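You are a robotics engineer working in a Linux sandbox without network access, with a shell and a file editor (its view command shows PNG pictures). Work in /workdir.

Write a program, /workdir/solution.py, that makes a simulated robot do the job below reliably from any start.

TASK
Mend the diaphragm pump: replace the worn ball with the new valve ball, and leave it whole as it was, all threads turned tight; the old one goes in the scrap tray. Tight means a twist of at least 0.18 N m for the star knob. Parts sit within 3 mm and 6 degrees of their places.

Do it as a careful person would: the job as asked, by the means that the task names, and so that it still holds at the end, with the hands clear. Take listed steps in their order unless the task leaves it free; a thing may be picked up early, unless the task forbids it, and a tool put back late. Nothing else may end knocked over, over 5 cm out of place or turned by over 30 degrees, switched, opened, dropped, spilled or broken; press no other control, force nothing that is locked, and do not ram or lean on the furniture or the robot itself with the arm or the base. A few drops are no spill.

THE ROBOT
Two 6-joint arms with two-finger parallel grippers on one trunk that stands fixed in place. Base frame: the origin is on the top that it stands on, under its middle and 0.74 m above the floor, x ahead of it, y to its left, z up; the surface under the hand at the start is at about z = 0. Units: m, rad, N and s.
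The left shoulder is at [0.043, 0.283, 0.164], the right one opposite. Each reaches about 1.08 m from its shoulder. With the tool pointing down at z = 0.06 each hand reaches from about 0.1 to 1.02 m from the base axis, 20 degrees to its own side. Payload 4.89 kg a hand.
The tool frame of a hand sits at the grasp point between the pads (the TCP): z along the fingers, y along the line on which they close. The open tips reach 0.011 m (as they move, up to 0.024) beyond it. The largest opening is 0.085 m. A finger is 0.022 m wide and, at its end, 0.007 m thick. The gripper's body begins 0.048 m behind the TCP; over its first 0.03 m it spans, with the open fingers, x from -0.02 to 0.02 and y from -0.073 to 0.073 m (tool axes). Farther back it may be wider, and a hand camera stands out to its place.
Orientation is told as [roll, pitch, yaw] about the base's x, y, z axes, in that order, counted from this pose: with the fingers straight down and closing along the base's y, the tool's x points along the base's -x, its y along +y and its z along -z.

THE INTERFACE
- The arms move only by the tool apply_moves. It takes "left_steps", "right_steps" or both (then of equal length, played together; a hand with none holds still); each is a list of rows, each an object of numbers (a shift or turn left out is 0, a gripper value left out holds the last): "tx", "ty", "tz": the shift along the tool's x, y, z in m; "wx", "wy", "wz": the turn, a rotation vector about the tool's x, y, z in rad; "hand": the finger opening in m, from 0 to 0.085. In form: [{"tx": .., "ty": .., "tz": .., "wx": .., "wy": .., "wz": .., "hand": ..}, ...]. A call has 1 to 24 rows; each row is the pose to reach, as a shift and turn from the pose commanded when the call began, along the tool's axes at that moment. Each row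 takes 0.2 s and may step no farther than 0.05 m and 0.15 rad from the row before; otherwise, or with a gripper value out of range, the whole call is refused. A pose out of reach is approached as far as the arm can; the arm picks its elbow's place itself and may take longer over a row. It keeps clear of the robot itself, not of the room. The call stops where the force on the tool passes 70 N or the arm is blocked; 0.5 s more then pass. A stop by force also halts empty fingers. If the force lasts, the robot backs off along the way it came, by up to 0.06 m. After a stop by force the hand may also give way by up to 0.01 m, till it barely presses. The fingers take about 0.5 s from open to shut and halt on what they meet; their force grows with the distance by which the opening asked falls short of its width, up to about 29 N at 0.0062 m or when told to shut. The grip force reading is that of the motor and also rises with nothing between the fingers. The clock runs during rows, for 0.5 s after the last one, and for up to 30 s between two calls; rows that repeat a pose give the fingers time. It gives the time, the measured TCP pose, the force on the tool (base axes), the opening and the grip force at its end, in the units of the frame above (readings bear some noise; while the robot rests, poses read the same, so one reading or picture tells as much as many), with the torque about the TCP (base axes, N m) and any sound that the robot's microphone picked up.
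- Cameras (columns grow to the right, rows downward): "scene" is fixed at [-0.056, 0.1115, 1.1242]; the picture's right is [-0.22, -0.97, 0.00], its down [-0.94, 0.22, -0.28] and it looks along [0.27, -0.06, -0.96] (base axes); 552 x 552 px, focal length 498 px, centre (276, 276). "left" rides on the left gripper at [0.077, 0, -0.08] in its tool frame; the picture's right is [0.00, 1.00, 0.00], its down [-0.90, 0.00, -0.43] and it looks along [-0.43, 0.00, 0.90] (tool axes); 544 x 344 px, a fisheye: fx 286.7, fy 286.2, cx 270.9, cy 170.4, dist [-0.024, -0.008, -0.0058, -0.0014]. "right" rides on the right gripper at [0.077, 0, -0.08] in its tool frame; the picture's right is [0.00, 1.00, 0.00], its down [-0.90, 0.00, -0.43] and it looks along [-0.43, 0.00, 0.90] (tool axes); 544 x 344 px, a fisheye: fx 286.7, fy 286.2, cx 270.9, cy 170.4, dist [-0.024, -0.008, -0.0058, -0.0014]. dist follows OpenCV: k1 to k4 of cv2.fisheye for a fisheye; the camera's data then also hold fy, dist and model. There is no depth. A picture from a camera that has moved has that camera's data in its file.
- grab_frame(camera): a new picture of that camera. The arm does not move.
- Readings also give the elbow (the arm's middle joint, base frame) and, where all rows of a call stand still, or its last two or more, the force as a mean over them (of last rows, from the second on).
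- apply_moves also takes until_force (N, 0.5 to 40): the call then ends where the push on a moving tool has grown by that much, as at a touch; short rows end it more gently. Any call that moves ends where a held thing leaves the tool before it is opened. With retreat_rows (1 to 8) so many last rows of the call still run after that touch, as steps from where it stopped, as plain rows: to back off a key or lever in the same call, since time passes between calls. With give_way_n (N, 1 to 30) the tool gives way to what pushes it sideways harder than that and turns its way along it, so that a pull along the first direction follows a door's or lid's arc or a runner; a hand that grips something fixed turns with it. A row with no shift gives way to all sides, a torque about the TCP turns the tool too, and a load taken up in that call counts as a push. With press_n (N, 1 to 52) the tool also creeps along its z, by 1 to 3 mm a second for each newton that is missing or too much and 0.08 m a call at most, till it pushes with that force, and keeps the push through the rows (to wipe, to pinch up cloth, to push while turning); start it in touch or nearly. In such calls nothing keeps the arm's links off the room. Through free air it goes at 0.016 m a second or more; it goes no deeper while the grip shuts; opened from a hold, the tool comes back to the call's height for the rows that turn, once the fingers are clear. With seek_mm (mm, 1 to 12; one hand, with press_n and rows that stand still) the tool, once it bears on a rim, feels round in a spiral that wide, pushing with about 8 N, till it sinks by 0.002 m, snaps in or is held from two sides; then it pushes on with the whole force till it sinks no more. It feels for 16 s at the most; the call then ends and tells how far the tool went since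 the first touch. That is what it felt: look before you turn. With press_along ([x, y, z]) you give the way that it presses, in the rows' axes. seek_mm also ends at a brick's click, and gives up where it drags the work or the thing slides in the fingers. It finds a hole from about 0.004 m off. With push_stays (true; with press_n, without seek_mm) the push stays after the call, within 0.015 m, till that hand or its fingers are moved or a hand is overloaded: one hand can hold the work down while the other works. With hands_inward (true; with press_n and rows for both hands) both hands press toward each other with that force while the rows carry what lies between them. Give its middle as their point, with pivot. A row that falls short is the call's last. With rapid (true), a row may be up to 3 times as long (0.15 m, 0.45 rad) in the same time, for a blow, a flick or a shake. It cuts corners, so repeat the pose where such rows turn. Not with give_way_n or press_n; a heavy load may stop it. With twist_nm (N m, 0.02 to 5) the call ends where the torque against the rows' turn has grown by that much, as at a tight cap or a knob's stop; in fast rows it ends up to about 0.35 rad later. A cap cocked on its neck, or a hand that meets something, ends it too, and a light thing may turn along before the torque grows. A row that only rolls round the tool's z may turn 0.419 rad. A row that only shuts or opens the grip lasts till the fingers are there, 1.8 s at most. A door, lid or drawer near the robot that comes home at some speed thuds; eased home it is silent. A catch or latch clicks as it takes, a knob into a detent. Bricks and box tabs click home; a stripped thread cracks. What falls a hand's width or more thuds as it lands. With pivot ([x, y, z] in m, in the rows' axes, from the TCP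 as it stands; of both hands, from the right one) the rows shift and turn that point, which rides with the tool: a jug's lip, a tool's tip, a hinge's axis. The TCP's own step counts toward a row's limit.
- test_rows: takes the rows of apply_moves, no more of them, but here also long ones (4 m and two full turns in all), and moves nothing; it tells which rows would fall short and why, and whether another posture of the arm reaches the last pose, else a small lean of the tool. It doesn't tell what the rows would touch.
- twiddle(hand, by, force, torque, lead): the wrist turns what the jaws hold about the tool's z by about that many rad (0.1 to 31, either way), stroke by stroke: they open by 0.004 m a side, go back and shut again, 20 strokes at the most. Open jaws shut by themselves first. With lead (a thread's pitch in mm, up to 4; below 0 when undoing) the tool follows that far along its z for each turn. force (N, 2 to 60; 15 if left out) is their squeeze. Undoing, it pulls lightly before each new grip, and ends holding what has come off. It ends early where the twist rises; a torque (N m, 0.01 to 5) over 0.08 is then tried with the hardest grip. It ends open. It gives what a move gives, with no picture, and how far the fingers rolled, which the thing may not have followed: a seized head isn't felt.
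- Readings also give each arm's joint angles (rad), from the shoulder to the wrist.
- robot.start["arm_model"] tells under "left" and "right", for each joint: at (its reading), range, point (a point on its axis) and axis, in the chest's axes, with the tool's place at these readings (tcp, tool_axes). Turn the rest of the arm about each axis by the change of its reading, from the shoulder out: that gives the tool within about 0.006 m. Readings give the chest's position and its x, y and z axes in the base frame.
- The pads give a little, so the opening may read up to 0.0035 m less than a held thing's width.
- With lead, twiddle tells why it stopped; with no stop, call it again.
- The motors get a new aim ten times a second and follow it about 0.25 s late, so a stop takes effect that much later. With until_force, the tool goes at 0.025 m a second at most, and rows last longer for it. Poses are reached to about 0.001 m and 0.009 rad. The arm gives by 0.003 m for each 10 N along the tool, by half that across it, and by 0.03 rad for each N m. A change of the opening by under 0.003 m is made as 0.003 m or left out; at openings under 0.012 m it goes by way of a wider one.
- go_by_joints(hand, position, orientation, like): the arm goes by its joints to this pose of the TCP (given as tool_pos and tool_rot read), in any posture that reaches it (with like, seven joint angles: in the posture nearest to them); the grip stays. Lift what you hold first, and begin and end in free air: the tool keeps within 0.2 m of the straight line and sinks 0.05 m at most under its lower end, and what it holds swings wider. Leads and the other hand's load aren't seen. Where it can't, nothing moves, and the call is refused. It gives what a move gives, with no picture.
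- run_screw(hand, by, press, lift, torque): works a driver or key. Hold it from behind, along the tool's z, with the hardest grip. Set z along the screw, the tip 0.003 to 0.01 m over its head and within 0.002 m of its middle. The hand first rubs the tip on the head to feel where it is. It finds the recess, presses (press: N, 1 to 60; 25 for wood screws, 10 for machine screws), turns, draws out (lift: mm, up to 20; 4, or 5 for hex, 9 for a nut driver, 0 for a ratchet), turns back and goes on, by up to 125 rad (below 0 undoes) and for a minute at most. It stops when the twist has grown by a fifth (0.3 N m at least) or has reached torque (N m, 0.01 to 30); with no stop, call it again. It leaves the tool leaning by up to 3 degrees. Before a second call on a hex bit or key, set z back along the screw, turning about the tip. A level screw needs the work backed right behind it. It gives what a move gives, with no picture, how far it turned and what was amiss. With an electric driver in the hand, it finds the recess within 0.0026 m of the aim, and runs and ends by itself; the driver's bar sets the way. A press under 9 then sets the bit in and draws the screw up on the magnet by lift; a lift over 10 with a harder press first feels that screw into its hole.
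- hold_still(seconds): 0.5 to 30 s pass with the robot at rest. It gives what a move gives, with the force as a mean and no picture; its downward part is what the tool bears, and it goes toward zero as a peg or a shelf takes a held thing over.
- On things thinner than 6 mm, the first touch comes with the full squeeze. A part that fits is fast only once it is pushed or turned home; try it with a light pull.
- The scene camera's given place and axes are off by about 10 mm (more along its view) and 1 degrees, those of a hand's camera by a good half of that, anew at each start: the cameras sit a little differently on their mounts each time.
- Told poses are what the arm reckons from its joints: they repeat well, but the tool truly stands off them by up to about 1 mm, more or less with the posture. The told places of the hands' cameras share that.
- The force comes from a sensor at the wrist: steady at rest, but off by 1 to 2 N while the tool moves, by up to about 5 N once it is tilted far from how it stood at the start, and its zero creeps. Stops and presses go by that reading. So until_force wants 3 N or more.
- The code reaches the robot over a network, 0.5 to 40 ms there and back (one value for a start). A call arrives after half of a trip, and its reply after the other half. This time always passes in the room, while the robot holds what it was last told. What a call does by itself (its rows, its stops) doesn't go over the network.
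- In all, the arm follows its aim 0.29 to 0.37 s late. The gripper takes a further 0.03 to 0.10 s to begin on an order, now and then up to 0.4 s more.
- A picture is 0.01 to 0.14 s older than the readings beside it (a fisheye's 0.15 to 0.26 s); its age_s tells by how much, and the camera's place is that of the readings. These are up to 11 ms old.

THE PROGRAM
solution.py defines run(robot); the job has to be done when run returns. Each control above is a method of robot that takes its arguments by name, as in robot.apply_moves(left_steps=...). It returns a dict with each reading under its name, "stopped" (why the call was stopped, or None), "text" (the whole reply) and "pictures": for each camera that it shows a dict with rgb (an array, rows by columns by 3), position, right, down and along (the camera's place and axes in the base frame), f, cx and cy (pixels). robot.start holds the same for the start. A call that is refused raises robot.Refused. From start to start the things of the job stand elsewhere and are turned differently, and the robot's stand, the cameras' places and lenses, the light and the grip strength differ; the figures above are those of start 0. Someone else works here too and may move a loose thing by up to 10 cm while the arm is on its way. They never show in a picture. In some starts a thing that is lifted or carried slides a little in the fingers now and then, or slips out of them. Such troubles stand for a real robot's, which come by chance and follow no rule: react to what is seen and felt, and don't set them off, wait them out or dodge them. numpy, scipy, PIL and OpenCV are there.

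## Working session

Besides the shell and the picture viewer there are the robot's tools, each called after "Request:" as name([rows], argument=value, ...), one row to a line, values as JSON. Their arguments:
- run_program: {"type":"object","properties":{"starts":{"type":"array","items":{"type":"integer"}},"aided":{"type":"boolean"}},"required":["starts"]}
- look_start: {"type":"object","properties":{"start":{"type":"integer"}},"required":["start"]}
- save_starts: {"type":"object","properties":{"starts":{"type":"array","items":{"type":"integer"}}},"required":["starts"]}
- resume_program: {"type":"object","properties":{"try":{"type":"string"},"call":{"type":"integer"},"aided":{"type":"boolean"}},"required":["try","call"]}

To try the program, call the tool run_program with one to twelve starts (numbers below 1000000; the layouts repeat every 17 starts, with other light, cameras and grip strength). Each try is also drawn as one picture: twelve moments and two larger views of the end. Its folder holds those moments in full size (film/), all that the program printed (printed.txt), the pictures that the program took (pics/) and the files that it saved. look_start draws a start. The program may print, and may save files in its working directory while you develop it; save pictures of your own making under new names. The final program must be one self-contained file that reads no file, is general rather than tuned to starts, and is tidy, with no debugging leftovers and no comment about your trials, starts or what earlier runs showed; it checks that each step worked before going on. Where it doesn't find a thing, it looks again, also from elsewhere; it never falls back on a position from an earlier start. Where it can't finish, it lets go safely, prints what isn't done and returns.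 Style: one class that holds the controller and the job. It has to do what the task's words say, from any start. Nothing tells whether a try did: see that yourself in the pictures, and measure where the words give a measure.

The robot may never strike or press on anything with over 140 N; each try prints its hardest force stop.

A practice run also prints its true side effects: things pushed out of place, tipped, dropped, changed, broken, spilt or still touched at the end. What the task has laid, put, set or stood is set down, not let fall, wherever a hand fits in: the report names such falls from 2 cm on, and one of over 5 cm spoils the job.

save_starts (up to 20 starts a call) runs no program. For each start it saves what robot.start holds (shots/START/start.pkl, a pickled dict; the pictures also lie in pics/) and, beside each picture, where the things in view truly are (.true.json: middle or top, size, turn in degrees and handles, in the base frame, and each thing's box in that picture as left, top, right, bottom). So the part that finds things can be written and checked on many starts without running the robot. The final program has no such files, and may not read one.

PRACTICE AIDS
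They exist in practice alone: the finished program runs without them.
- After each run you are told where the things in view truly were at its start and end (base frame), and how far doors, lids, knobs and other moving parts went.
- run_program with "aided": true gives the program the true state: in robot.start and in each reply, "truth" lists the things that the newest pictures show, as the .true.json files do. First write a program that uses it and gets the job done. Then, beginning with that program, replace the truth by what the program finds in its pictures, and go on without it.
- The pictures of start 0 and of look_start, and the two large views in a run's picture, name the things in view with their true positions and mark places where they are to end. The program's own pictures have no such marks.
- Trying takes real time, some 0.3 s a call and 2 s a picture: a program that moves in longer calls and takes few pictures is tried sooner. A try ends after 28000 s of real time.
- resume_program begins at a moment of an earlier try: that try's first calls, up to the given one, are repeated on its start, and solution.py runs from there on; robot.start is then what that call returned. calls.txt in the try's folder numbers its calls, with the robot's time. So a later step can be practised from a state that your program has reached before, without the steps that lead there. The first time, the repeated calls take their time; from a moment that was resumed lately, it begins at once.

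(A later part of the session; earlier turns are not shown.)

```bash
cd /workdir; ls; wc -l src/*.py; cat src/a_head.py
```

```text
dev
pics
runs
shots
solution.py
src
src_v1
src_v2
start0
v
  215 src/a_head.py
   97 src/b_vision.py
  311 src/c_motion.py
  313 src/d_sight.py
  332 src/e_job.py
   87 src/x_aid.py
   60 src/y_drop.py
   35 src/z_stat.py
 1450 total
"""Mend the diaphragm pump: open it, swap the worn ball for the new one, close it and tighten it.

Parts are found by fitting their outlines to the hand cameras' pictures, which are first calibrated on the pump.
Hand poses are (x, y, z, yaw, tilt); places of things are 4 x 4 transforms in the base frame.
"""
import contextlib
import itertools
from types import SimpleNamespace

import cv2
import numpy as np
from scipy.spatial import ConvexHull

SIDE = {'left': 1, 'right': -1}
FLIP = np.diag([-1., 1., -1., 1.])      # hand frame (z up the wrist, camera at -x) <-> tool frame
TURN = 2 * np.pi
NOTCH = TURN / 10                       # the jaws meet a five-lobed knob alike every 36 degrees
TILTS = np.radians([-45, 55])           # how far the hand can lean close to the bench
HOVER = 0.06                            # how far the hand stands back from a part to look at it
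TIGHT = 0.3                             # N m; the task asks for 0.18 at least
CELL, MAP = 0.003, 481                  # maps of the bench: the side of a cell, and the cells to a side

# How far a guess may be off, in m along and rad about the axes.
FLAT, LOOSE = (0.01, 0.01, 0, 0, 0, 0.3), (0.01, 0.01, 0.006, 0.15, 0.15, 0.3)
ON_STUD, MOUNT_SLACK = (0.0005, 0.0005, 0.003, 0, 0, 0.3), (0.006, 0.006, 0.006, 0.012, 0.012, 0.012)

# The pump's frame lies on the bench under its middle, with y along its length.
DECK, SLEEVE_TOP, STUD_TOP, SEAT_LEVEL = 0.122, 0.156, 0.165, 0.133
STUD, SEAT, PITCH, BALL = 0.098, 0.05, 0.0015, 0.0125
PLATE, TRAY_FLOOR, REST_TOP = 0.01, 0.004, 0.012

KIND = {'pump': 'pump', 'manifold': 'manifold', 'first knob': 'knob', 'second knob': 'knob',
        'new ball': 'ball', 'worn ball': 'ball', 'sound ball': 'ball', 'tray': 'tray', 'rest': 'rest',
        'leaflet': 'leaflet', 'stand': 'stand', 'wall': 'wall', 'room for the manifold': 'manifold'}
COLOUR = {'pump': 'solid', 'manifold': 'grey', 'first knob': 'dark', 'second knob': 'dark', 'new ball': 'white',
          'worn ball': 'brown', 'sound ball': 'white', 'tray': 'red', 'rest': 'brown', 'leaflet': 'solid'}
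GOOD_FIT = {'pump': 0.6, 'manifold': 0.45, 'knob': 0.5, 'ball': 0.7, 'tray': 0.5, 'rest': 0.5, 'leaflet': 0.4}
KNOBS = {'first knob': 1, 'second knob': -1}


# -------------------------------------------------------------------- geometry

def rigid(shift=(0, 0, 0), turn=(0, 0, 0)):
    """The transform of a shift and a rotation vector."""
    matrix = np.eye(4)
    matrix[:3, :3] = cv2.Rodrigues(np.array(turn, float))[0]
    matrix[:3, 3] = shift
    return matrix


def frame(x=0., y=0., z=0., yaw=0., tilt=0.):
    """The transform of a pose: a place, a yaw, and a tilt about the turned y axis."""
    c, s, ct, st = np.cos(yaw), np.sin(yaw), np.cos(tilt), np.sin(tilt)
    return np.array([[c * ct, -s, c * st, x], [s * ct, c, s * st, y], [-st, 0, ct, z], [0, 0, 0, 1]])


def pose_of(matrix, yaw_near=0.):
    """The inverse of frame(), with the yaw counted so that it lies within half a turn of yaw_near."""
    yaw = np.arctan2(-matrix[0, 1], matrix[1, 1])
    yaw += TURN * np.round((yaw_near - yaw) / TURN)
    return np.r_[matrix[:3, 3], yaw, np.arctan2(-matrix[2, 0], matrix[2, 2])]


def turn_of(matrix):
    """The rotation vector of a transform."""
    return cv2.Rodrigues(np.ascontiguousarray(matrix[:3, :3]))[0].ravel()


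def carry(matrix, points):
    return points @ matrix[:3, :3].T + matrix[:3, 3]


def apart(one, other):
    """The distance between two places."""
    return np.linalg.norm(one[:3, 3] - other[:3, 3])


def upright(place):
    return place[2, 2] > 0.98


def backed(pose, distance):
    """The pose drawn back along the fingers."""
    return np.r_[carry(frame(*pose), np.array([0, 0, distance])), pose[3:]]


def line(start, goal, step, turn=0.12):
    """Evenly spaced poses from start (left out) to goal."""
    change = goal - start
    count = int(np.ceil(max(np.linalg.norm(change[:3]) / step, np.linalg.norm(change[3:]) / turn) - 1e-6))
    return [start + change * (i + 1) / count for i in range(count)]


def ring(radius, z, count=16, x=0., y=0., phase=0.):
    angle = phase + np.arange(count) * TURN / count
    return np.c_[x + radius * np.cos(angle), y + radius * np.sin(angle), np.full(count, z)]


def lathe(*profile, **ring_options):
    """The corners of a round block with this profile of (radius, z)."""
    return np.concatenate([ring(radius, z, **ring_options) for radius, z in profile])


def drum(radius, low, high, **ring_options):
    return lathe((radius, low), (radius, high), **ring_options)


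def box(half_x, half_y, low, high, x=0., y=0.):
    return np.array([[x + i * half_x, y + j * half_y, z] for i in (-1, 1) for j in (-1, 1) for z in (low, high)])


def laid(points, z):
    """A round block laid down with its axis along y at the height z."""
    return points[:, [0, 2, 1]] + [0, 0, z]


def both_ends(*blocks):
    return [block * [1, end, 1] for block in blocks for end in (-1, 1)]


# Each kind of thing as convex blocks in its own frame: y runs along it, and but for a ball it stands on z = 0.
SHAPE = {
    'pump': [box(0.065, 0.125, 0, PLATE), box(0.022, 0.078, PLATE, 0.03), box(0.03, 0.034, 0.036, 0.095),
             box(0.053, 0.006, 0.04, 0.052), box(0.02, 0.07, 0.1, 0.116),
             np.concatenate([drum(0.014, 0.115, DECK, x=x, y=y, count=12) for x in (-0.009, 0.009) for y in (-STUD, STUD)]),
             *both_ends(laid(lathe((0.03, 0.034), (0.046, 0.047), (0.046, 0.057), (0.028, 0.075)), 0.066),
                        drum(0.004, DECK, STUD_TOP, y=STUD, count=6))],
    'manifold': [drum(0.0173, 0.042, 0.054, count=6, phase=TURN / 12), drum(0.0108, 0.025, 0.042, count=12),
                 laid(drum(0.01, -SEAT, SEAT, count=12), 0.0225),
                 *both_ends(drum(0.012, 0, 0.034, y=STUD), box(0.008, 0.015, 0.001, 0.014, y=0.078),
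                            lathe((0.0212, 0), (0.0212, 0.031), (0.0185, 0.035), y=SEAT))],
    'knob': [drum(0.0085, 0, 0.0124, count=10), drum(0.0133, 0.0124, 0.022, count=10),
             *[carry(frame(yaw=2 * k * NOTCH), np.r_[drum(0.0044, 0.0124, 0.022, x=0.0126, count=12),
                                                     box(0.001, 0.008, 0.0124, 0.022, x=0.008)]) for k in range(5)]],
    'ball': [lathe(*[(1.01 * BALL * np.cos(a), 1.01 * BALL * np.sin(a)) for a in np.linspace(-1.5, 1.5, 11)], count=20)],
    'tray': [box(0.045, 0.065, 0, TRAY_FLOOR), *both_ends(box(0.045, 0.0025, 0, 0.028, y=0.0625)),
             box(0.0025, 0.065, 0, 0.028, x=0.0425), box(0.0025, 0.065, 0, 0.028, x=-0.0425)],
    'rest': [box(0.022, 0.075, 0, REST_TOP)],
    'leaflet': [box(0.0965, 0.21, 0, 0.003),
                np.r_[box(0.002, 0.21, 0, 0.001, x=-0.0945), box(0.002, 0.21, 0.264, 0.265, x=0.045)],
                np.r_[box(0.09, 0.14, 0, 0.001), box(0.002, 0.14, 0.2, 0.201, x=0.015)]],
    'stand': [drum(0.052, 0, 0.09, count=12), box(0.087, 0.032, 0.08, 0.115, x=-0.015),
              np.r_[box(0.025, 0.025, 0.1, 0.101), box(0.025, 0.025, 0.6, 0.601, x=-0.17)],
              *both_ends(drum(0.08, 0, 0.12, x=0.06, y=0.42, count=8))],
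    'wall': [box(0.1, 1, 0, 1.5, x=0.09), box(0.06, 1, 0, 0.12, x=-0.06)],     # with what is stored along it
}
BULK = {**SHAPE, 'knob': [drum(0.018, 0, 0.022, count=10)], 'ball': [drum(0.013, -BALL, BALL, count=8)]}
PLANES = {kind: [np.unique(np.round(ConvexHull(block).equations, 5), axis=0) for block in blocks]
          for kind, blocks in BULK.items()}

# The ways that a thing can lie on the bench, as (tilt, the yaws to try it at), in degrees.
RESTS = {'knob': [(0, (0, 24, 48)), (180, (0, 24, 48)), (-58, range(0, 360, 30)), (-90, range(0, 360, 30))],
         'manifold': [(0, (0,)), (50, (0, 180)), (90, (0, 180)), (130, (0, 180)), (180, (0,))], 'leaflet': [(0, (0, 180))]}

# How a part is held. Its holds are frames with y along the line of the jaws, for when it stands and when it lies;
# they come to be `depth` beyond the TCP. The jaws open to `opening` round it and read within `widths` on it.
GRIP = {
    'knob': SimpleNamespace(standing=[frame(z=0.017, yaw=2 * k * NOTCH) for k in range(5)],
                            lying=[frame(z=0.017, yaw=2 * k * NOTCH) @ frame(x=0.004) for k in range(5)],
                            depth=0.012, opening=0.047, widths=(0.029, 0.038), symmetry=10),
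    'manifold': SimpleNamespace(standing=[frame(z=0.044, yaw=TURN / 4)], lying=[frame(z=0.051)],
                                depth=0.012, opening=0.048, widths=(0.026, 0.037), symmetry=2),
    'ball': SimpleNamespace(standing=[frame(yaw=k * TURN / 48) for k in range(24)], lying=[],
                            depth=0.018, opening=0.039, widths=(0.018, 0.028), symmetry=24),
}


def lowest(kind, place):
    return min(carry(place, block)[:, 2].min() for block in SHAPE[kind])


def footprint(kind, place, size):
    """A map of size x size cells, centred on the origin, that marks what lies under the thing."""
    marks = np.zeros((size, size), np.uint8)
    for block in SHAPE[kind]:
        cells = carry(place, block)[:, 1::-1] / CELL + size // 2
        cv2.fillConvexPoly(marks, cv2.convexHull(np.round(cells).astype(np.int32)), 1)
    return marks


def fingertip(opening):
    return -np.interp(opening, [0.025, 0.05, 0.085], [0.024, 0.021, 0.011])


def finger_blocks(opening):
    half, tip = opening / 2, fingertip(opening)
    return both_ends(box(0.011, 0.004, tip, tip + 0.04, y=half + 0.004),
                     np.r_[box(0.02, 0.016, tip + 0.04, tip + 0.041, y=half + 0.017), box(0.02, 0.035, 0.07, 0.071, y=0.04)])


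def hand_spheres(opening):
    """Spheres (x, y, z, radius) in the hand frame that outline the gripper and its camera."""
    half, tip = opening / 2, fingertip(opening)
    edge = np.array([[0.011, half, tip], [0.011, half + 0.007, tip], [0.011, half + 0.009, 0], [0.02, half + 0.033, 0.02],
                     [0.02, 0.07, 0.06], [0.02, 0.067, 0.08]])
    edge = np.concatenate([edge[:1]] + [np.linspace(a, b, 4)[1:] for a, b in zip(edge, edge[1:])])
    skin = np.concatenate([edge * [i, j, 1] for i in (-1, 0, 1) for j in (-1, 1)] + [ring(0.038, 0.085, 8)])
    bodies = [[0, 0, z, 0.04] for z in (0.115, 0.15, 0.19)] + [[x, 0, 0.096, 0.023] for x in (-0.08, -0.065, 0.037)]
    return np.r_[np.c_[skin, np.zeros(len(skin))], bodies]


def placed(spheres, poses):
    """The hand's spheres at all these poses."""
    return np.concatenate([np.c_[carry(frame(*pose), spheres[:, :3]), spheres[:, 3]] for pose in poses])


def gap(spheres, obstacles):
    """The least distance between the spheres and the obstacles; -1 if a sphere dips into the bench."""
    planes, firsts = obstacles
    if (spheres[:, 2] - spheres[:, 3]).min() < -0.001:
        return -1.
    outside = np.maximum.reduceat(planes[:, :3] @ spheres[:, :3].T + planes[:, 3:], firsts)
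    return (outside - spheres[:, 3]).min()
```

```bash
cd /workdir; cat src/b_vision.py src/c_motion.py
```

```text
# -------------------------------------------------------------------- pictures

def ramp(values, low, high):
    return np.clip((values - low) / (high - low), 0, 1)


def tones(rgb):
    """For each pixel the logarithms of its warmth (red over blue), tint (purple over green) and lightness."""
    log = np.log(cv2.GaussianBlur(rgb.astype(np.float32), (0, 0), 0.9) + 8)
    return log @ np.array([[1, 0, -1], [0.5, -1, 0.5], [1 / 3, 1 / 3, 1 / 3]], np.float32).T


def colour_maps(tone):
    """How much each pixel shows of each colour, given its tones counted from the bench's; solid is all but bench."""
    warm, tint, light = np.moveaxis(tone, -1, 0)
    solid = np.maximum(ramp(tint, 0.008, 0.048), ramp(np.abs(warm), 0.1, 0.3))
    bench_near = cv2.dilate(np.exp(light) * (1 - solid), np.ones((7, 7))) + 1e-3
    solid = np.maximum(solid, ramp(np.exp(light) / bench_near, 0.9, 0.2))
    red = ramp(tint, 0.2, 0.38)
    grey = solid * ramp(np.abs(warm), 0.35, 0.2) * (1 - red)
    return {'solid': solid, 'grey': grey, 'white': grey * ramp(light, -0.8, -0.25), 'red': red,
            'dark': solid * ramp(light, 0, -0.6) * (1 - red), 'brown': ramp(warm, 0.2, 0.45) * (1 - red),
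            'brass': ramp(warm + 0.4 * light, 0.1, 0.3) * (1 - red), 'shade': ramp(light, 0.8, -2.2)}


def masked(view, pixels):
    """The view with NaN in its colour maps at these pixels."""
    maps = {colour: np.where(pixels, np.nan, shares).astype(np.float32) for colour, shares in view.maps.items()}
    return SimpleNamespace(**{**vars(view), 'maps': maps})


def lens(view, points):
    """The pixels at which points, given in the camera's axes, appear."""
    radius = np.hypot(points[..., 0], points[..., 1]) + 1e-9
    angle = np.minimum(np.arctan2(radius, points[..., 2]), 1.4)
    bent = angle * np.polyval(np.r_[view.dist[::-1], 1], angle ** 2)
    return (points[..., :2] * (bent / radius)[..., None] * view.focal + view.centre).astype(np.float32)


def sample(image, pixels):
    """The image at a table of pixels; NaN outside it."""
    return cv2.remap(image, pixels, None, cv2.INTER_LINEAR, borderValue=(np.nan,) * 4)


def mean_seen(values, axis=None):
    """The mean over what isn't NaN; 0 where all is."""
    return np.nansum(values, axis=axis) / np.maximum((~np.isnan(values)).sum(axis=axis), 1)


def rim(block, spacing=0.01):
    """Points along the outline of a convex block, given in the camera's axes, and the outward directions there."""
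    flat = block[:, :2] / np.maximum(block[:, 2:], 0.01)
    corners = block[cv2.convexHull(flat.astype(np.float32), returnPoints=False)[:, 0]]
    sides = np.roll(corners, -1, 0) - corners
    outward = np.cross(sides, corners)
    size = np.linalg.norm(outward, axis=1) + 1e-12
    run = np.r_[0, np.cumsum(size / (corners ** 2).sum(axis=1))]
    stations = np.linspace(0, run[-1], 3 + int(run[-1] / spacing), endpoint=False)
    side, share = np.divmod(np.interp(stations, run, np.arange(len(run))), 1)
    side = side.astype(int)
    return corners[side] + sides[side] * share[:, None], (outward / size[:, None])[side]


def silhouette(view, rims):
    marks = np.zeros(view.size, np.float32)
    for points, _ in rims:
        cv2.fillPoly(marks, [np.round(lens(view, points) * 8).astype(np.int32)], 1, shift=3)
    return marks


def edges(view, blocks, colour, reach):
    """Search the picture up to reach pixels across the outline of blocks that are given in the camera's axes.

    For each visible point of the outline this gives the point, its outward direction in pixels a metre, how many
    pixels farther out the best edge lies, that edge's strength, and how solid and how coloured it is just inside.
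    Last comes the share of the outline that lies in the picture.
    """
    rims = [rim(block) for block in blocks]
    points, outward = map(np.concatenate, zip(*rims))
    pixel = np.linalg.norm(points, axis=1, keepdims=True) / view.focal[0]
    middle = reach + 3
    steps = np.arange(-middle, middle + 1)
    across = lens(view, points[:, None] + (outward * pixel)[:, None] * steps[:, None])
    solid, coloured, shade = profiles = np.array([sample(view.maps[key], across) for key in ('solid', colour, 'shade')])
    visible = sample(silhouette(view, rims), across[:, middle + 2:middle + 4]).max(axis=1) < 0.3
    visible &= ~np.isnan(solid[:, middle - 3:middle + 4]).any(axis=1)
    of_solid, of_colour, of_shade = np.nan_to_num(
        profiles[..., :-4] + profiles[..., 1:-3] - profiles[..., 3:-1] - profiles[..., 4:]) / 2.4
    before_other_things = 0.5 * np.tanh(15 * np.abs(of_shade)) * np.nan_to_num(solid[:, 4:])
    drop = np.max([of_solid, of_colour, (of_solid + of_colour) * 0.6, before_other_things], axis=0)
    best = (drop[:, 1:-1] - 0.3 * np.abs(steps[3:-3]) / reach).argmax(axis=1) + 1
    before, peak, after = (drop[np.arange(len(best)), best + k] for k in (-1, 0, 1))
    miss = best - reach - 1 + np.clip((after - before) / np.maximum(2 * (2 * peak - before - after), 1e-3), -1, 1)
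    found = points, outward / pixel, miss, peak * (peak > 0.25), solid[:, middle - 3], coloured[:, middle - 3]
    return *(values[visible] for values in found), np.mean(~np.isnan(solid[:, middle]))


class PumpMender:
    """Holds the arms' controller, the eyes and the job."""

    def __init__(self, robot):
        self.robot = robot
        self.now = robot.start
        self.arms = {hand: {key: np.array(value, float) for key, value in robot.start['arm_model'][hand].items()}
                     for hand in SIDE}
        self.aim = {hand: self.measured(hand) for hand in SIDE}      # what the arm was last told, as a transform
        self.at = {hand: self.measured_pose(hand) for hand in SIDE}  # the same as a pose
        self.hand = 'right'                                          # the hand at work; the other one waits aside
        self.held = None                                             # the name of what it holds
        self.in_hand = np.eye(4)                                     # where that sits, in the hand frame
        self.balked = []                                             # poses at which the jaws did not get a part
        self.hitches = 0                                             # how often an arm was stopped on its way
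        self.where = {'stand': np.eye(4)}                            # the places of all known things
        self.pump_for = {}                                           # the pump's place as each arm reckons it
        self.mount = {hand: np.eye(4) for hand in SIDE}              # corrections to the cameras' told places
        self.bench_tone = {}                                         # the bench's colour in each camera
        self.bench = self.bare = np.zeros((MAP, MAP), np.uint8)      # maps of the bench, and of where it is bare

    # ---------------------------------------------------------------- readings and rows

    def call(self, control, **arguments):
        """Use one of the robot's controls; give the reason why it didn't run to its end, or None."""
        self.now = getattr(self.robot, control)(**arguments)
        return self.now['stopped'] or ('out of reach' if 'hand out of reach' in self.now['text'] else None)

    def read(self, name, hand=None):
        return np.array(self.now[f'{hand or self.hand}_{name}'], float)

    def measured(self, hand):
        roll, pitch, yaw = self.read('tool_rot', hand)
        return frame(*self.read('tool_pos', hand), yaw, pitch) @ rigid(turn=(roll, 0, 0))

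    def measured_pose(self, hand):
        joints = self.read('joint angles', hand)
        return pose_of(self.measured(hand), SIDE[hand] * (joints[6] - joints[0]))

    def holds(self, name):
        least, most = GRIP[KIND[name]].widths
        return least < self.read('gripper_width') < most

    def book(self, pose, aim=None, free=False):
        """Book the pose that a move was sent to, and raise InterruptedError if the held part has slipped out.

        The readings correct the booking in free air, and replace it when they are far from it.
        """
        aim = frame(*pose) if aim is None else aim
        miss = np.linalg.inv(aim) @ self.measured(self.hand)
        if np.linalg.norm(miss[:3, 3]) > 0.004 or np.linalg.norm(turn_of(miss)) > 0.03:
            pose, aim = self.measured_pose(self.hand), aim @ miss
        elif free:
            aim = aim @ rigid(miss[:3, 3] * 0.75, turn_of(miss) * 0.3)
        self.at[self.hand], self.aim[self.hand] = np.array(pose), aim
        if self.held and not self.holds(self.held):
            raise InterruptedError(f'the {self.held} slipped out')

    def rows(self, poses):
        start = np.linalg.inv(self.aim[self.hand] @ FLIP)
        steps = [start @ frame(*pose) @ FLIP for pose in poses]
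        return [dict(zip(('tx', 'ty', 'tz', 'wx', 'wy', 'wz'), map(float, np.r_[step[:3, 3], turn_of(step)])))
                for step in steps]

    def send(self, rows, **limits):
        return self.call('apply_moves', **{self.hand + '_steps': rows}, **limits)

    def follow(self, poses, free=True):
        """Run through the poses; tell whether the hand got to the last one."""
        for first in range(0, len(poses), 20):
            batch = poses[first:first + 20]
            rows = self.rows(batch)
            parts = min(5, 1 + int(np.linalg.norm([rows[0][key] for key in ('wx', 'wy', 'wz')]) / 0.14))
            lead_in = [{key: value * part / parts for key, value in rows[0].items()} for part in range(1, parts)]
            stopped = self.send(lead_in + rows)
            self.book(batch[-1], free=free and not stopped)
            if np.linalg.norm(self.at[self.hand] - batch[-1]) > (0.005 if stopped else 0.04):
                return False
        return True

    def slide(self, goal, step=0.012, free=True):
        return self.follow(line(self.at[self.hand], goal, step) or [goal], free)

    def settle(self, goal):
        """Go to a near pose and trim out what the joints' friction leaves of a sideways miss."""
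        for _ in range(3):
            self.slide(goal)
            if np.linalg.norm(self.read('tool_pos')[:2] - goal[:2]) < 0.0006:
                break

    def feel(self, goal, force=3, step=0.0015):
        """Go straight toward goal until something is touched; give the way that was left, or None without a touch."""
        start = self.at[self.hand]
        poses = line(start, goal, step)
        for first in range(0, len(poses), 24):
            batch = poses[first:first + 24]
            if self.send(self.rows(batch), until_force=force):
                way = goal[:3] - start[:3]
                share = (self.read('tool_pos') - start[:3]) @ way / (way @ way)
                self.book(start + (goal - start) * share)
                return (1 - share) * np.linalg.norm(way)
            self.book(batch[-1])
        return None

    def spin(self, angle, lead=0., **limits):
        """Roll the hand about its fingers (clockwise from above is positive), following a thread of pitch lead."""
        count = max(1, int(np.ceil(abs(angle) / 0.41)))
        turns = angle * np.arange(1, count + 1) / count
        stopped = self.send([{'wz': float(a), 'tz': float(a * lead / TURN)} for a in turns], **limits)
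        if stopped or 'press_n' in limits:
            now = self.measured_pose(self.hand)
            angle, sink = self.at[self.hand][3] - now[3], self.at[self.hand][2] - now[2]
        else:
            sink = angle * lead / TURN
        self.book(self.at[self.hand] - [0, 0, sink, angle, 0], self.aim[self.hand] @ frame(z=-sink, yaw=-angle),
                  free=not (lead or limits or stopped))
        return stopped

    def jaws(self, opening):
        self.send([{'hand': float(opening)}])

    # ---------------------------------------------------------------- planning

    def posture(self, pose, joints=None):
        """Joint angles and joint places that put the hand at pose, or None where the arm can't."""
        arm, goal = self.arms[self.hand], frame(*pose) @ FLIP
        chest = np.array(self.robot.start['chest position'])
        joints = (arm['at'] if joints is None else joints).copy()
        joints[6] = joints[0] + SIDE[self.hand] * pose[3]
        for _ in range(25):
            chain, points, axes = rigid(chest), [], []
            for point, axis, angle in zip(arm['point'], arm['axis'], joints - arm['at']):
                points.append(carry(chain, point))
                axes.append(chain[:3, :3] @ axis)
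                link = rigid(turn=axis * angle)
                link[:3, 3] = point - link[:3, :3] @ point
                chain = chain @ link
            tcp = carry(chain, arm['tcp'])
            miss = np.r_[goal[:3, 3] - tcp, turn_of(goal[:3, :3] @ (chain[:3, :3] @ arm['tool_axes'].T).T)]
            if np.linalg.norm(miss) < 0.002:
                low, high = arm['range'].T
                inside = (joints > low + 0.05) & (joints < high - 0.05) | (low == high)
                return (joints, np.array(points)) if inside.all() else None
            jacobian = np.r_[np.cross(axes, tcp - np.array(points)).T, np.transpose(axes)]
            change = jacobian.T @ np.linalg.solve(jacobian @ jacobian.T + 1e-5 * np.eye(6), miss)
            joints += change * min(1, 0.5 / np.abs(change).max())
        return None

    def from_base(self, hand, points):
        """How far points lie from the axis of this arm's base."""
        return np.linalg.norm(points[..., :2] - self.arms[hand]['point'][0][:2], axis=-1)

    def obstacles(self, without=None):
        """The planes of all known things' blocks, and the index of each block's first plane."""
        blocks = [planes @ np.linalg.inv(place) for name, place in self.where.items() if name not in (self.held, without)
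                  for planes in PLANES[KIND[name]]]
        return np.concatenate(blocks), np.cumsum([0] + [len(planes) for planes in blocks[:-1]])

    def arm_fits(self, poses, obstacles):
        """Whether the arm can take these poses with its elbow, forearm and wrist clear of all things."""
        joints = None
        for pose in poses:
            posture = self.posture(pose, joints)
            if posture is None:
                return False
            joints, points = posture
            bends = np.r_[[points[3] + points[1] - points[0]], points[3:6], [backed(pose, 0.242)[:3]]]
            links = np.concatenate([np.linspace(a, b, 5) for a, b in zip(bends, bends[1:])])
            if gap(np.c_[links, np.full(len(links), 0.06)], obstacles) < 0.005:
                return False
        return True

    def routes(self, goal, margin=0.015):
        """The corner poses of clear ways to goal: back along the fingers, across by a point between, and in again.

        The hand changes level at that point, so that a load goes as low as it can.
        """
        start, obstacles = self.at[self.hand], self.obstacles()
        spheres = hand_spheres(float(self.read('gripper_width')))
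        if self.held:
            load = carry(self.in_hand, np.concatenate(BULK[KIND[self.held]])[::3])
            spheres = np.r_[spheres, np.c_[load, np.zeros(len(load))]]

        def clear(a, b, least=margin):
            return gap(placed(spheres, [a] + line(a, b, 0.015)), obstacles) >= least

        def levels(end):
            least = min(margin, gap(placed(spheres, [end]), obstacles) - 0.002)
            stops = [backed(end, back) for back in np.arange(0, 0.5, 0.025)]
            legs = itertools.takewhile(lambda leg: leg[1][2] < 0.47 and clear(*leg, least), zip(stops, stops[1:]))
            return [end] + [top for _, top in legs]

        def crossing(stops, via, floor):
            legs = ([stop, np.r_[via[:2], stop[2], via[3:]]] for stop in stops if stop[2] >= floor)
            return next((leg for leg in legs if clear(*leg)), None)

        def effort(way):
            corners = np.array([start] + way)[:, :3]
            return np.linalg.norm(np.diff(corners, axis=0), axis=1) @ (1 + (3 if self.held else -0.5) * corners[1:, 2])

        rise, descent = levels(start), levels(goal)
        for radius, floor in itertools.product((0, 0.08, 0.16), (0, 0.3)):
            ways = []
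            for share, detour in itertools.product((0, 0.25, 0.5, 0.75, 1) if radius == 0 else (0.5,),
                                                   ring(radius, 0, 8 if radius else 1)):
                via = start + (goal - start) * share + np.r_[detour, 0, 0]
                there, back = crossing(rise, via, floor), crossing(descent, via, floor)
                if there and back and clear(there[1], back[1]):
                    ways.append(there + back[::-1] + [goal])
            yield from (way for way in sorted(ways, key=effort) if self.arm_fits(self.along(way, 0.05, 0.4), obstacles))

    def along(self, way, step, turn=0.12):
        return [pose for a, b in zip([self.at[self.hand]] + way, way) for pose in line(a, b, step, turn)]

    def shortfall(self, way):
        """Ask the robot whether its arm can go this way and keep clear of the robot itself; give its objection, or None."""
        rows, keys = self.rows(self.along(way, 0.3, 0.8)[-24:] or way), ('wx', 'wy', 'wz')
        for before, row in zip(rows, rows[1:]):     # count the turn on past half a turn
            last, turn = np.array([before[key] for key in keys]), np.array([row[key] for key in keys])
            other = turn * (1 - TURN / max(np.linalg.norm(turn), 1e-9))
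            if np.linalg.norm(other - last) < np.linalg.norm(turn - last):
                row.update(zip(keys, map(float, other)))
        text = self.robot.test_rows(**{self.hand + '_steps': rows})['text']
        return text if 'fall short' in text else None

    def venture(self, poses):
        """Follow the poses; where the arm doesn't get through, come back the same way."""
        passed = [self.at[self.hand]] + poses
        if self.follow(poses):
            return True
        self.hitches += 1
        reached = np.argmin(np.linalg.norm((passed - self.at[self.hand]) * [1, 1, 1, 0.1, 0.1], axis=1))
        self.follow(self.along(passed[:max(reached, 1)][::-1], 0.04))
        if self.hitches > 6:
            raise RuntimeError('the arms keep being stopped on their way')
        return False

    def travel(self, goal, then=()):
        """Go to goal by a clear way, provided that the poses then can be reached from there; tell whether that worked."""
        if self.posture(goal) is None:
            return False
        near = np.linalg.norm(goal - self.at[self.hand]) < 0.015
        for way in [[goal]] if near else itertools.islice(self.routes(goal), 30):
            objection = self.shortfall(way + list(then))
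            if not objection:
                return self.venture(self.along(way, 0.015 if self.held else 0.04))
            if 'no clear posture' in objection:
                break
        return False

    def withdraw(self):
        """Bring the working hand up and aside, where it is out of the other's way."""
        aside = np.array([0.42, 0.42 * SIDE[self.hand], 0.42, 0, 0])
        if not self.travel(aside):
            self.slide(np.r_[self.at[self.hand][:2], 0.42, self.at[self.hand][3:]], 0.02)
            if not self.travel(aside):
                raise RuntimeError(f'the {self.hand} hand finds no way aside')

    def use(self, hand):
        """Make this hand the working one, and take the pump to be where its arm reckons it."""
        if hand != self.hand:
            self.withdraw()
            self.hand = hand
            if hand in self.pump_for:
                self.move_pump(self.pump_for[hand])

    def move_pump(self, place):
        shift = place @ np.linalg.inv(self.where['pump'])
        for name in [name for name in self.where if name == 'pump' or self.on_top(name)]:
            self.where[name] = shift @ self.where[name]

    def on_pump(self, y, z):
        return self.where['pump'] @ frame(y=y, z=z)

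    def on_top(self, name):
        return self.where[name][2, 3] > DECK - 0.02

    def hands_for(self, *places):
        """The hands that may work at these places: the one that holds something, else both, the nearer one first."""
        middle = np.mean([place[1, 3] for place in places])
        return [self.hand] if self.held else sorted(SIDE, key=lambda hand: -SIDE[hand] * middle - 0.005 * (hand == self.hand))

    def workable(self, name, options):
        """Of (cost, pose) options for the hand at a part, poses that are clear and differ enough, the best first."""
        spheres, obstacles = hand_spheres(GRIP[KIND[name]].opening), self.obstacles(without=name)
        ranked = []
        for cost, pose in options:
            room = gap(placed(spheres, [backed(pose, back) for back in np.linspace(0, HOVER, 4)]), obstacles)
            cost += max(0, 0.28 - self.from_base(self.hand, backed(pose, 0.242))) - min(room, 0.025)
            for yaw in (pose[3] + np.pi) % TURN + np.array([-3, -1, 1]) * np.pi:
                if room > 0.002 and abs(yaw) < 4.5:
                    ranked.append((cost + 0.001 * abs(yaw - self.at[self.hand][3]), np.r_[pose[:3], yaw, pose[4]]))
        offered = [] if self.held else list(self.balked)
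        for _, pose in sorted(ranked, key=lambda option: option[0]):
            if all((np.abs(pose - other) > [0.01, 0.01, 0.01, 0.35, 0.15]).any() for other in offered):
                if self.arm_fits([pose, backed(pose, HOVER)], obstacles):
                    offered.append(pose)
                    yield pose

    def hover(self, name, options, hands, height=HOVER):
        """Bring the first hand that can over the best of options(); give its working pose, or None."""
        opening = GRIP[KIND[name]].opening
        for hand in hands:
            self.use(hand)
            if not self.held and abs(self.read('gripper_width') - opening) > 0.003:
                self.jaws(opening)
            for pose in itertools.islice(self.workable(name, options()), 30):
                if self.travel(backed(pose, height), then=[backed(pose, -0.006)]):
                    return pose
        return None
```

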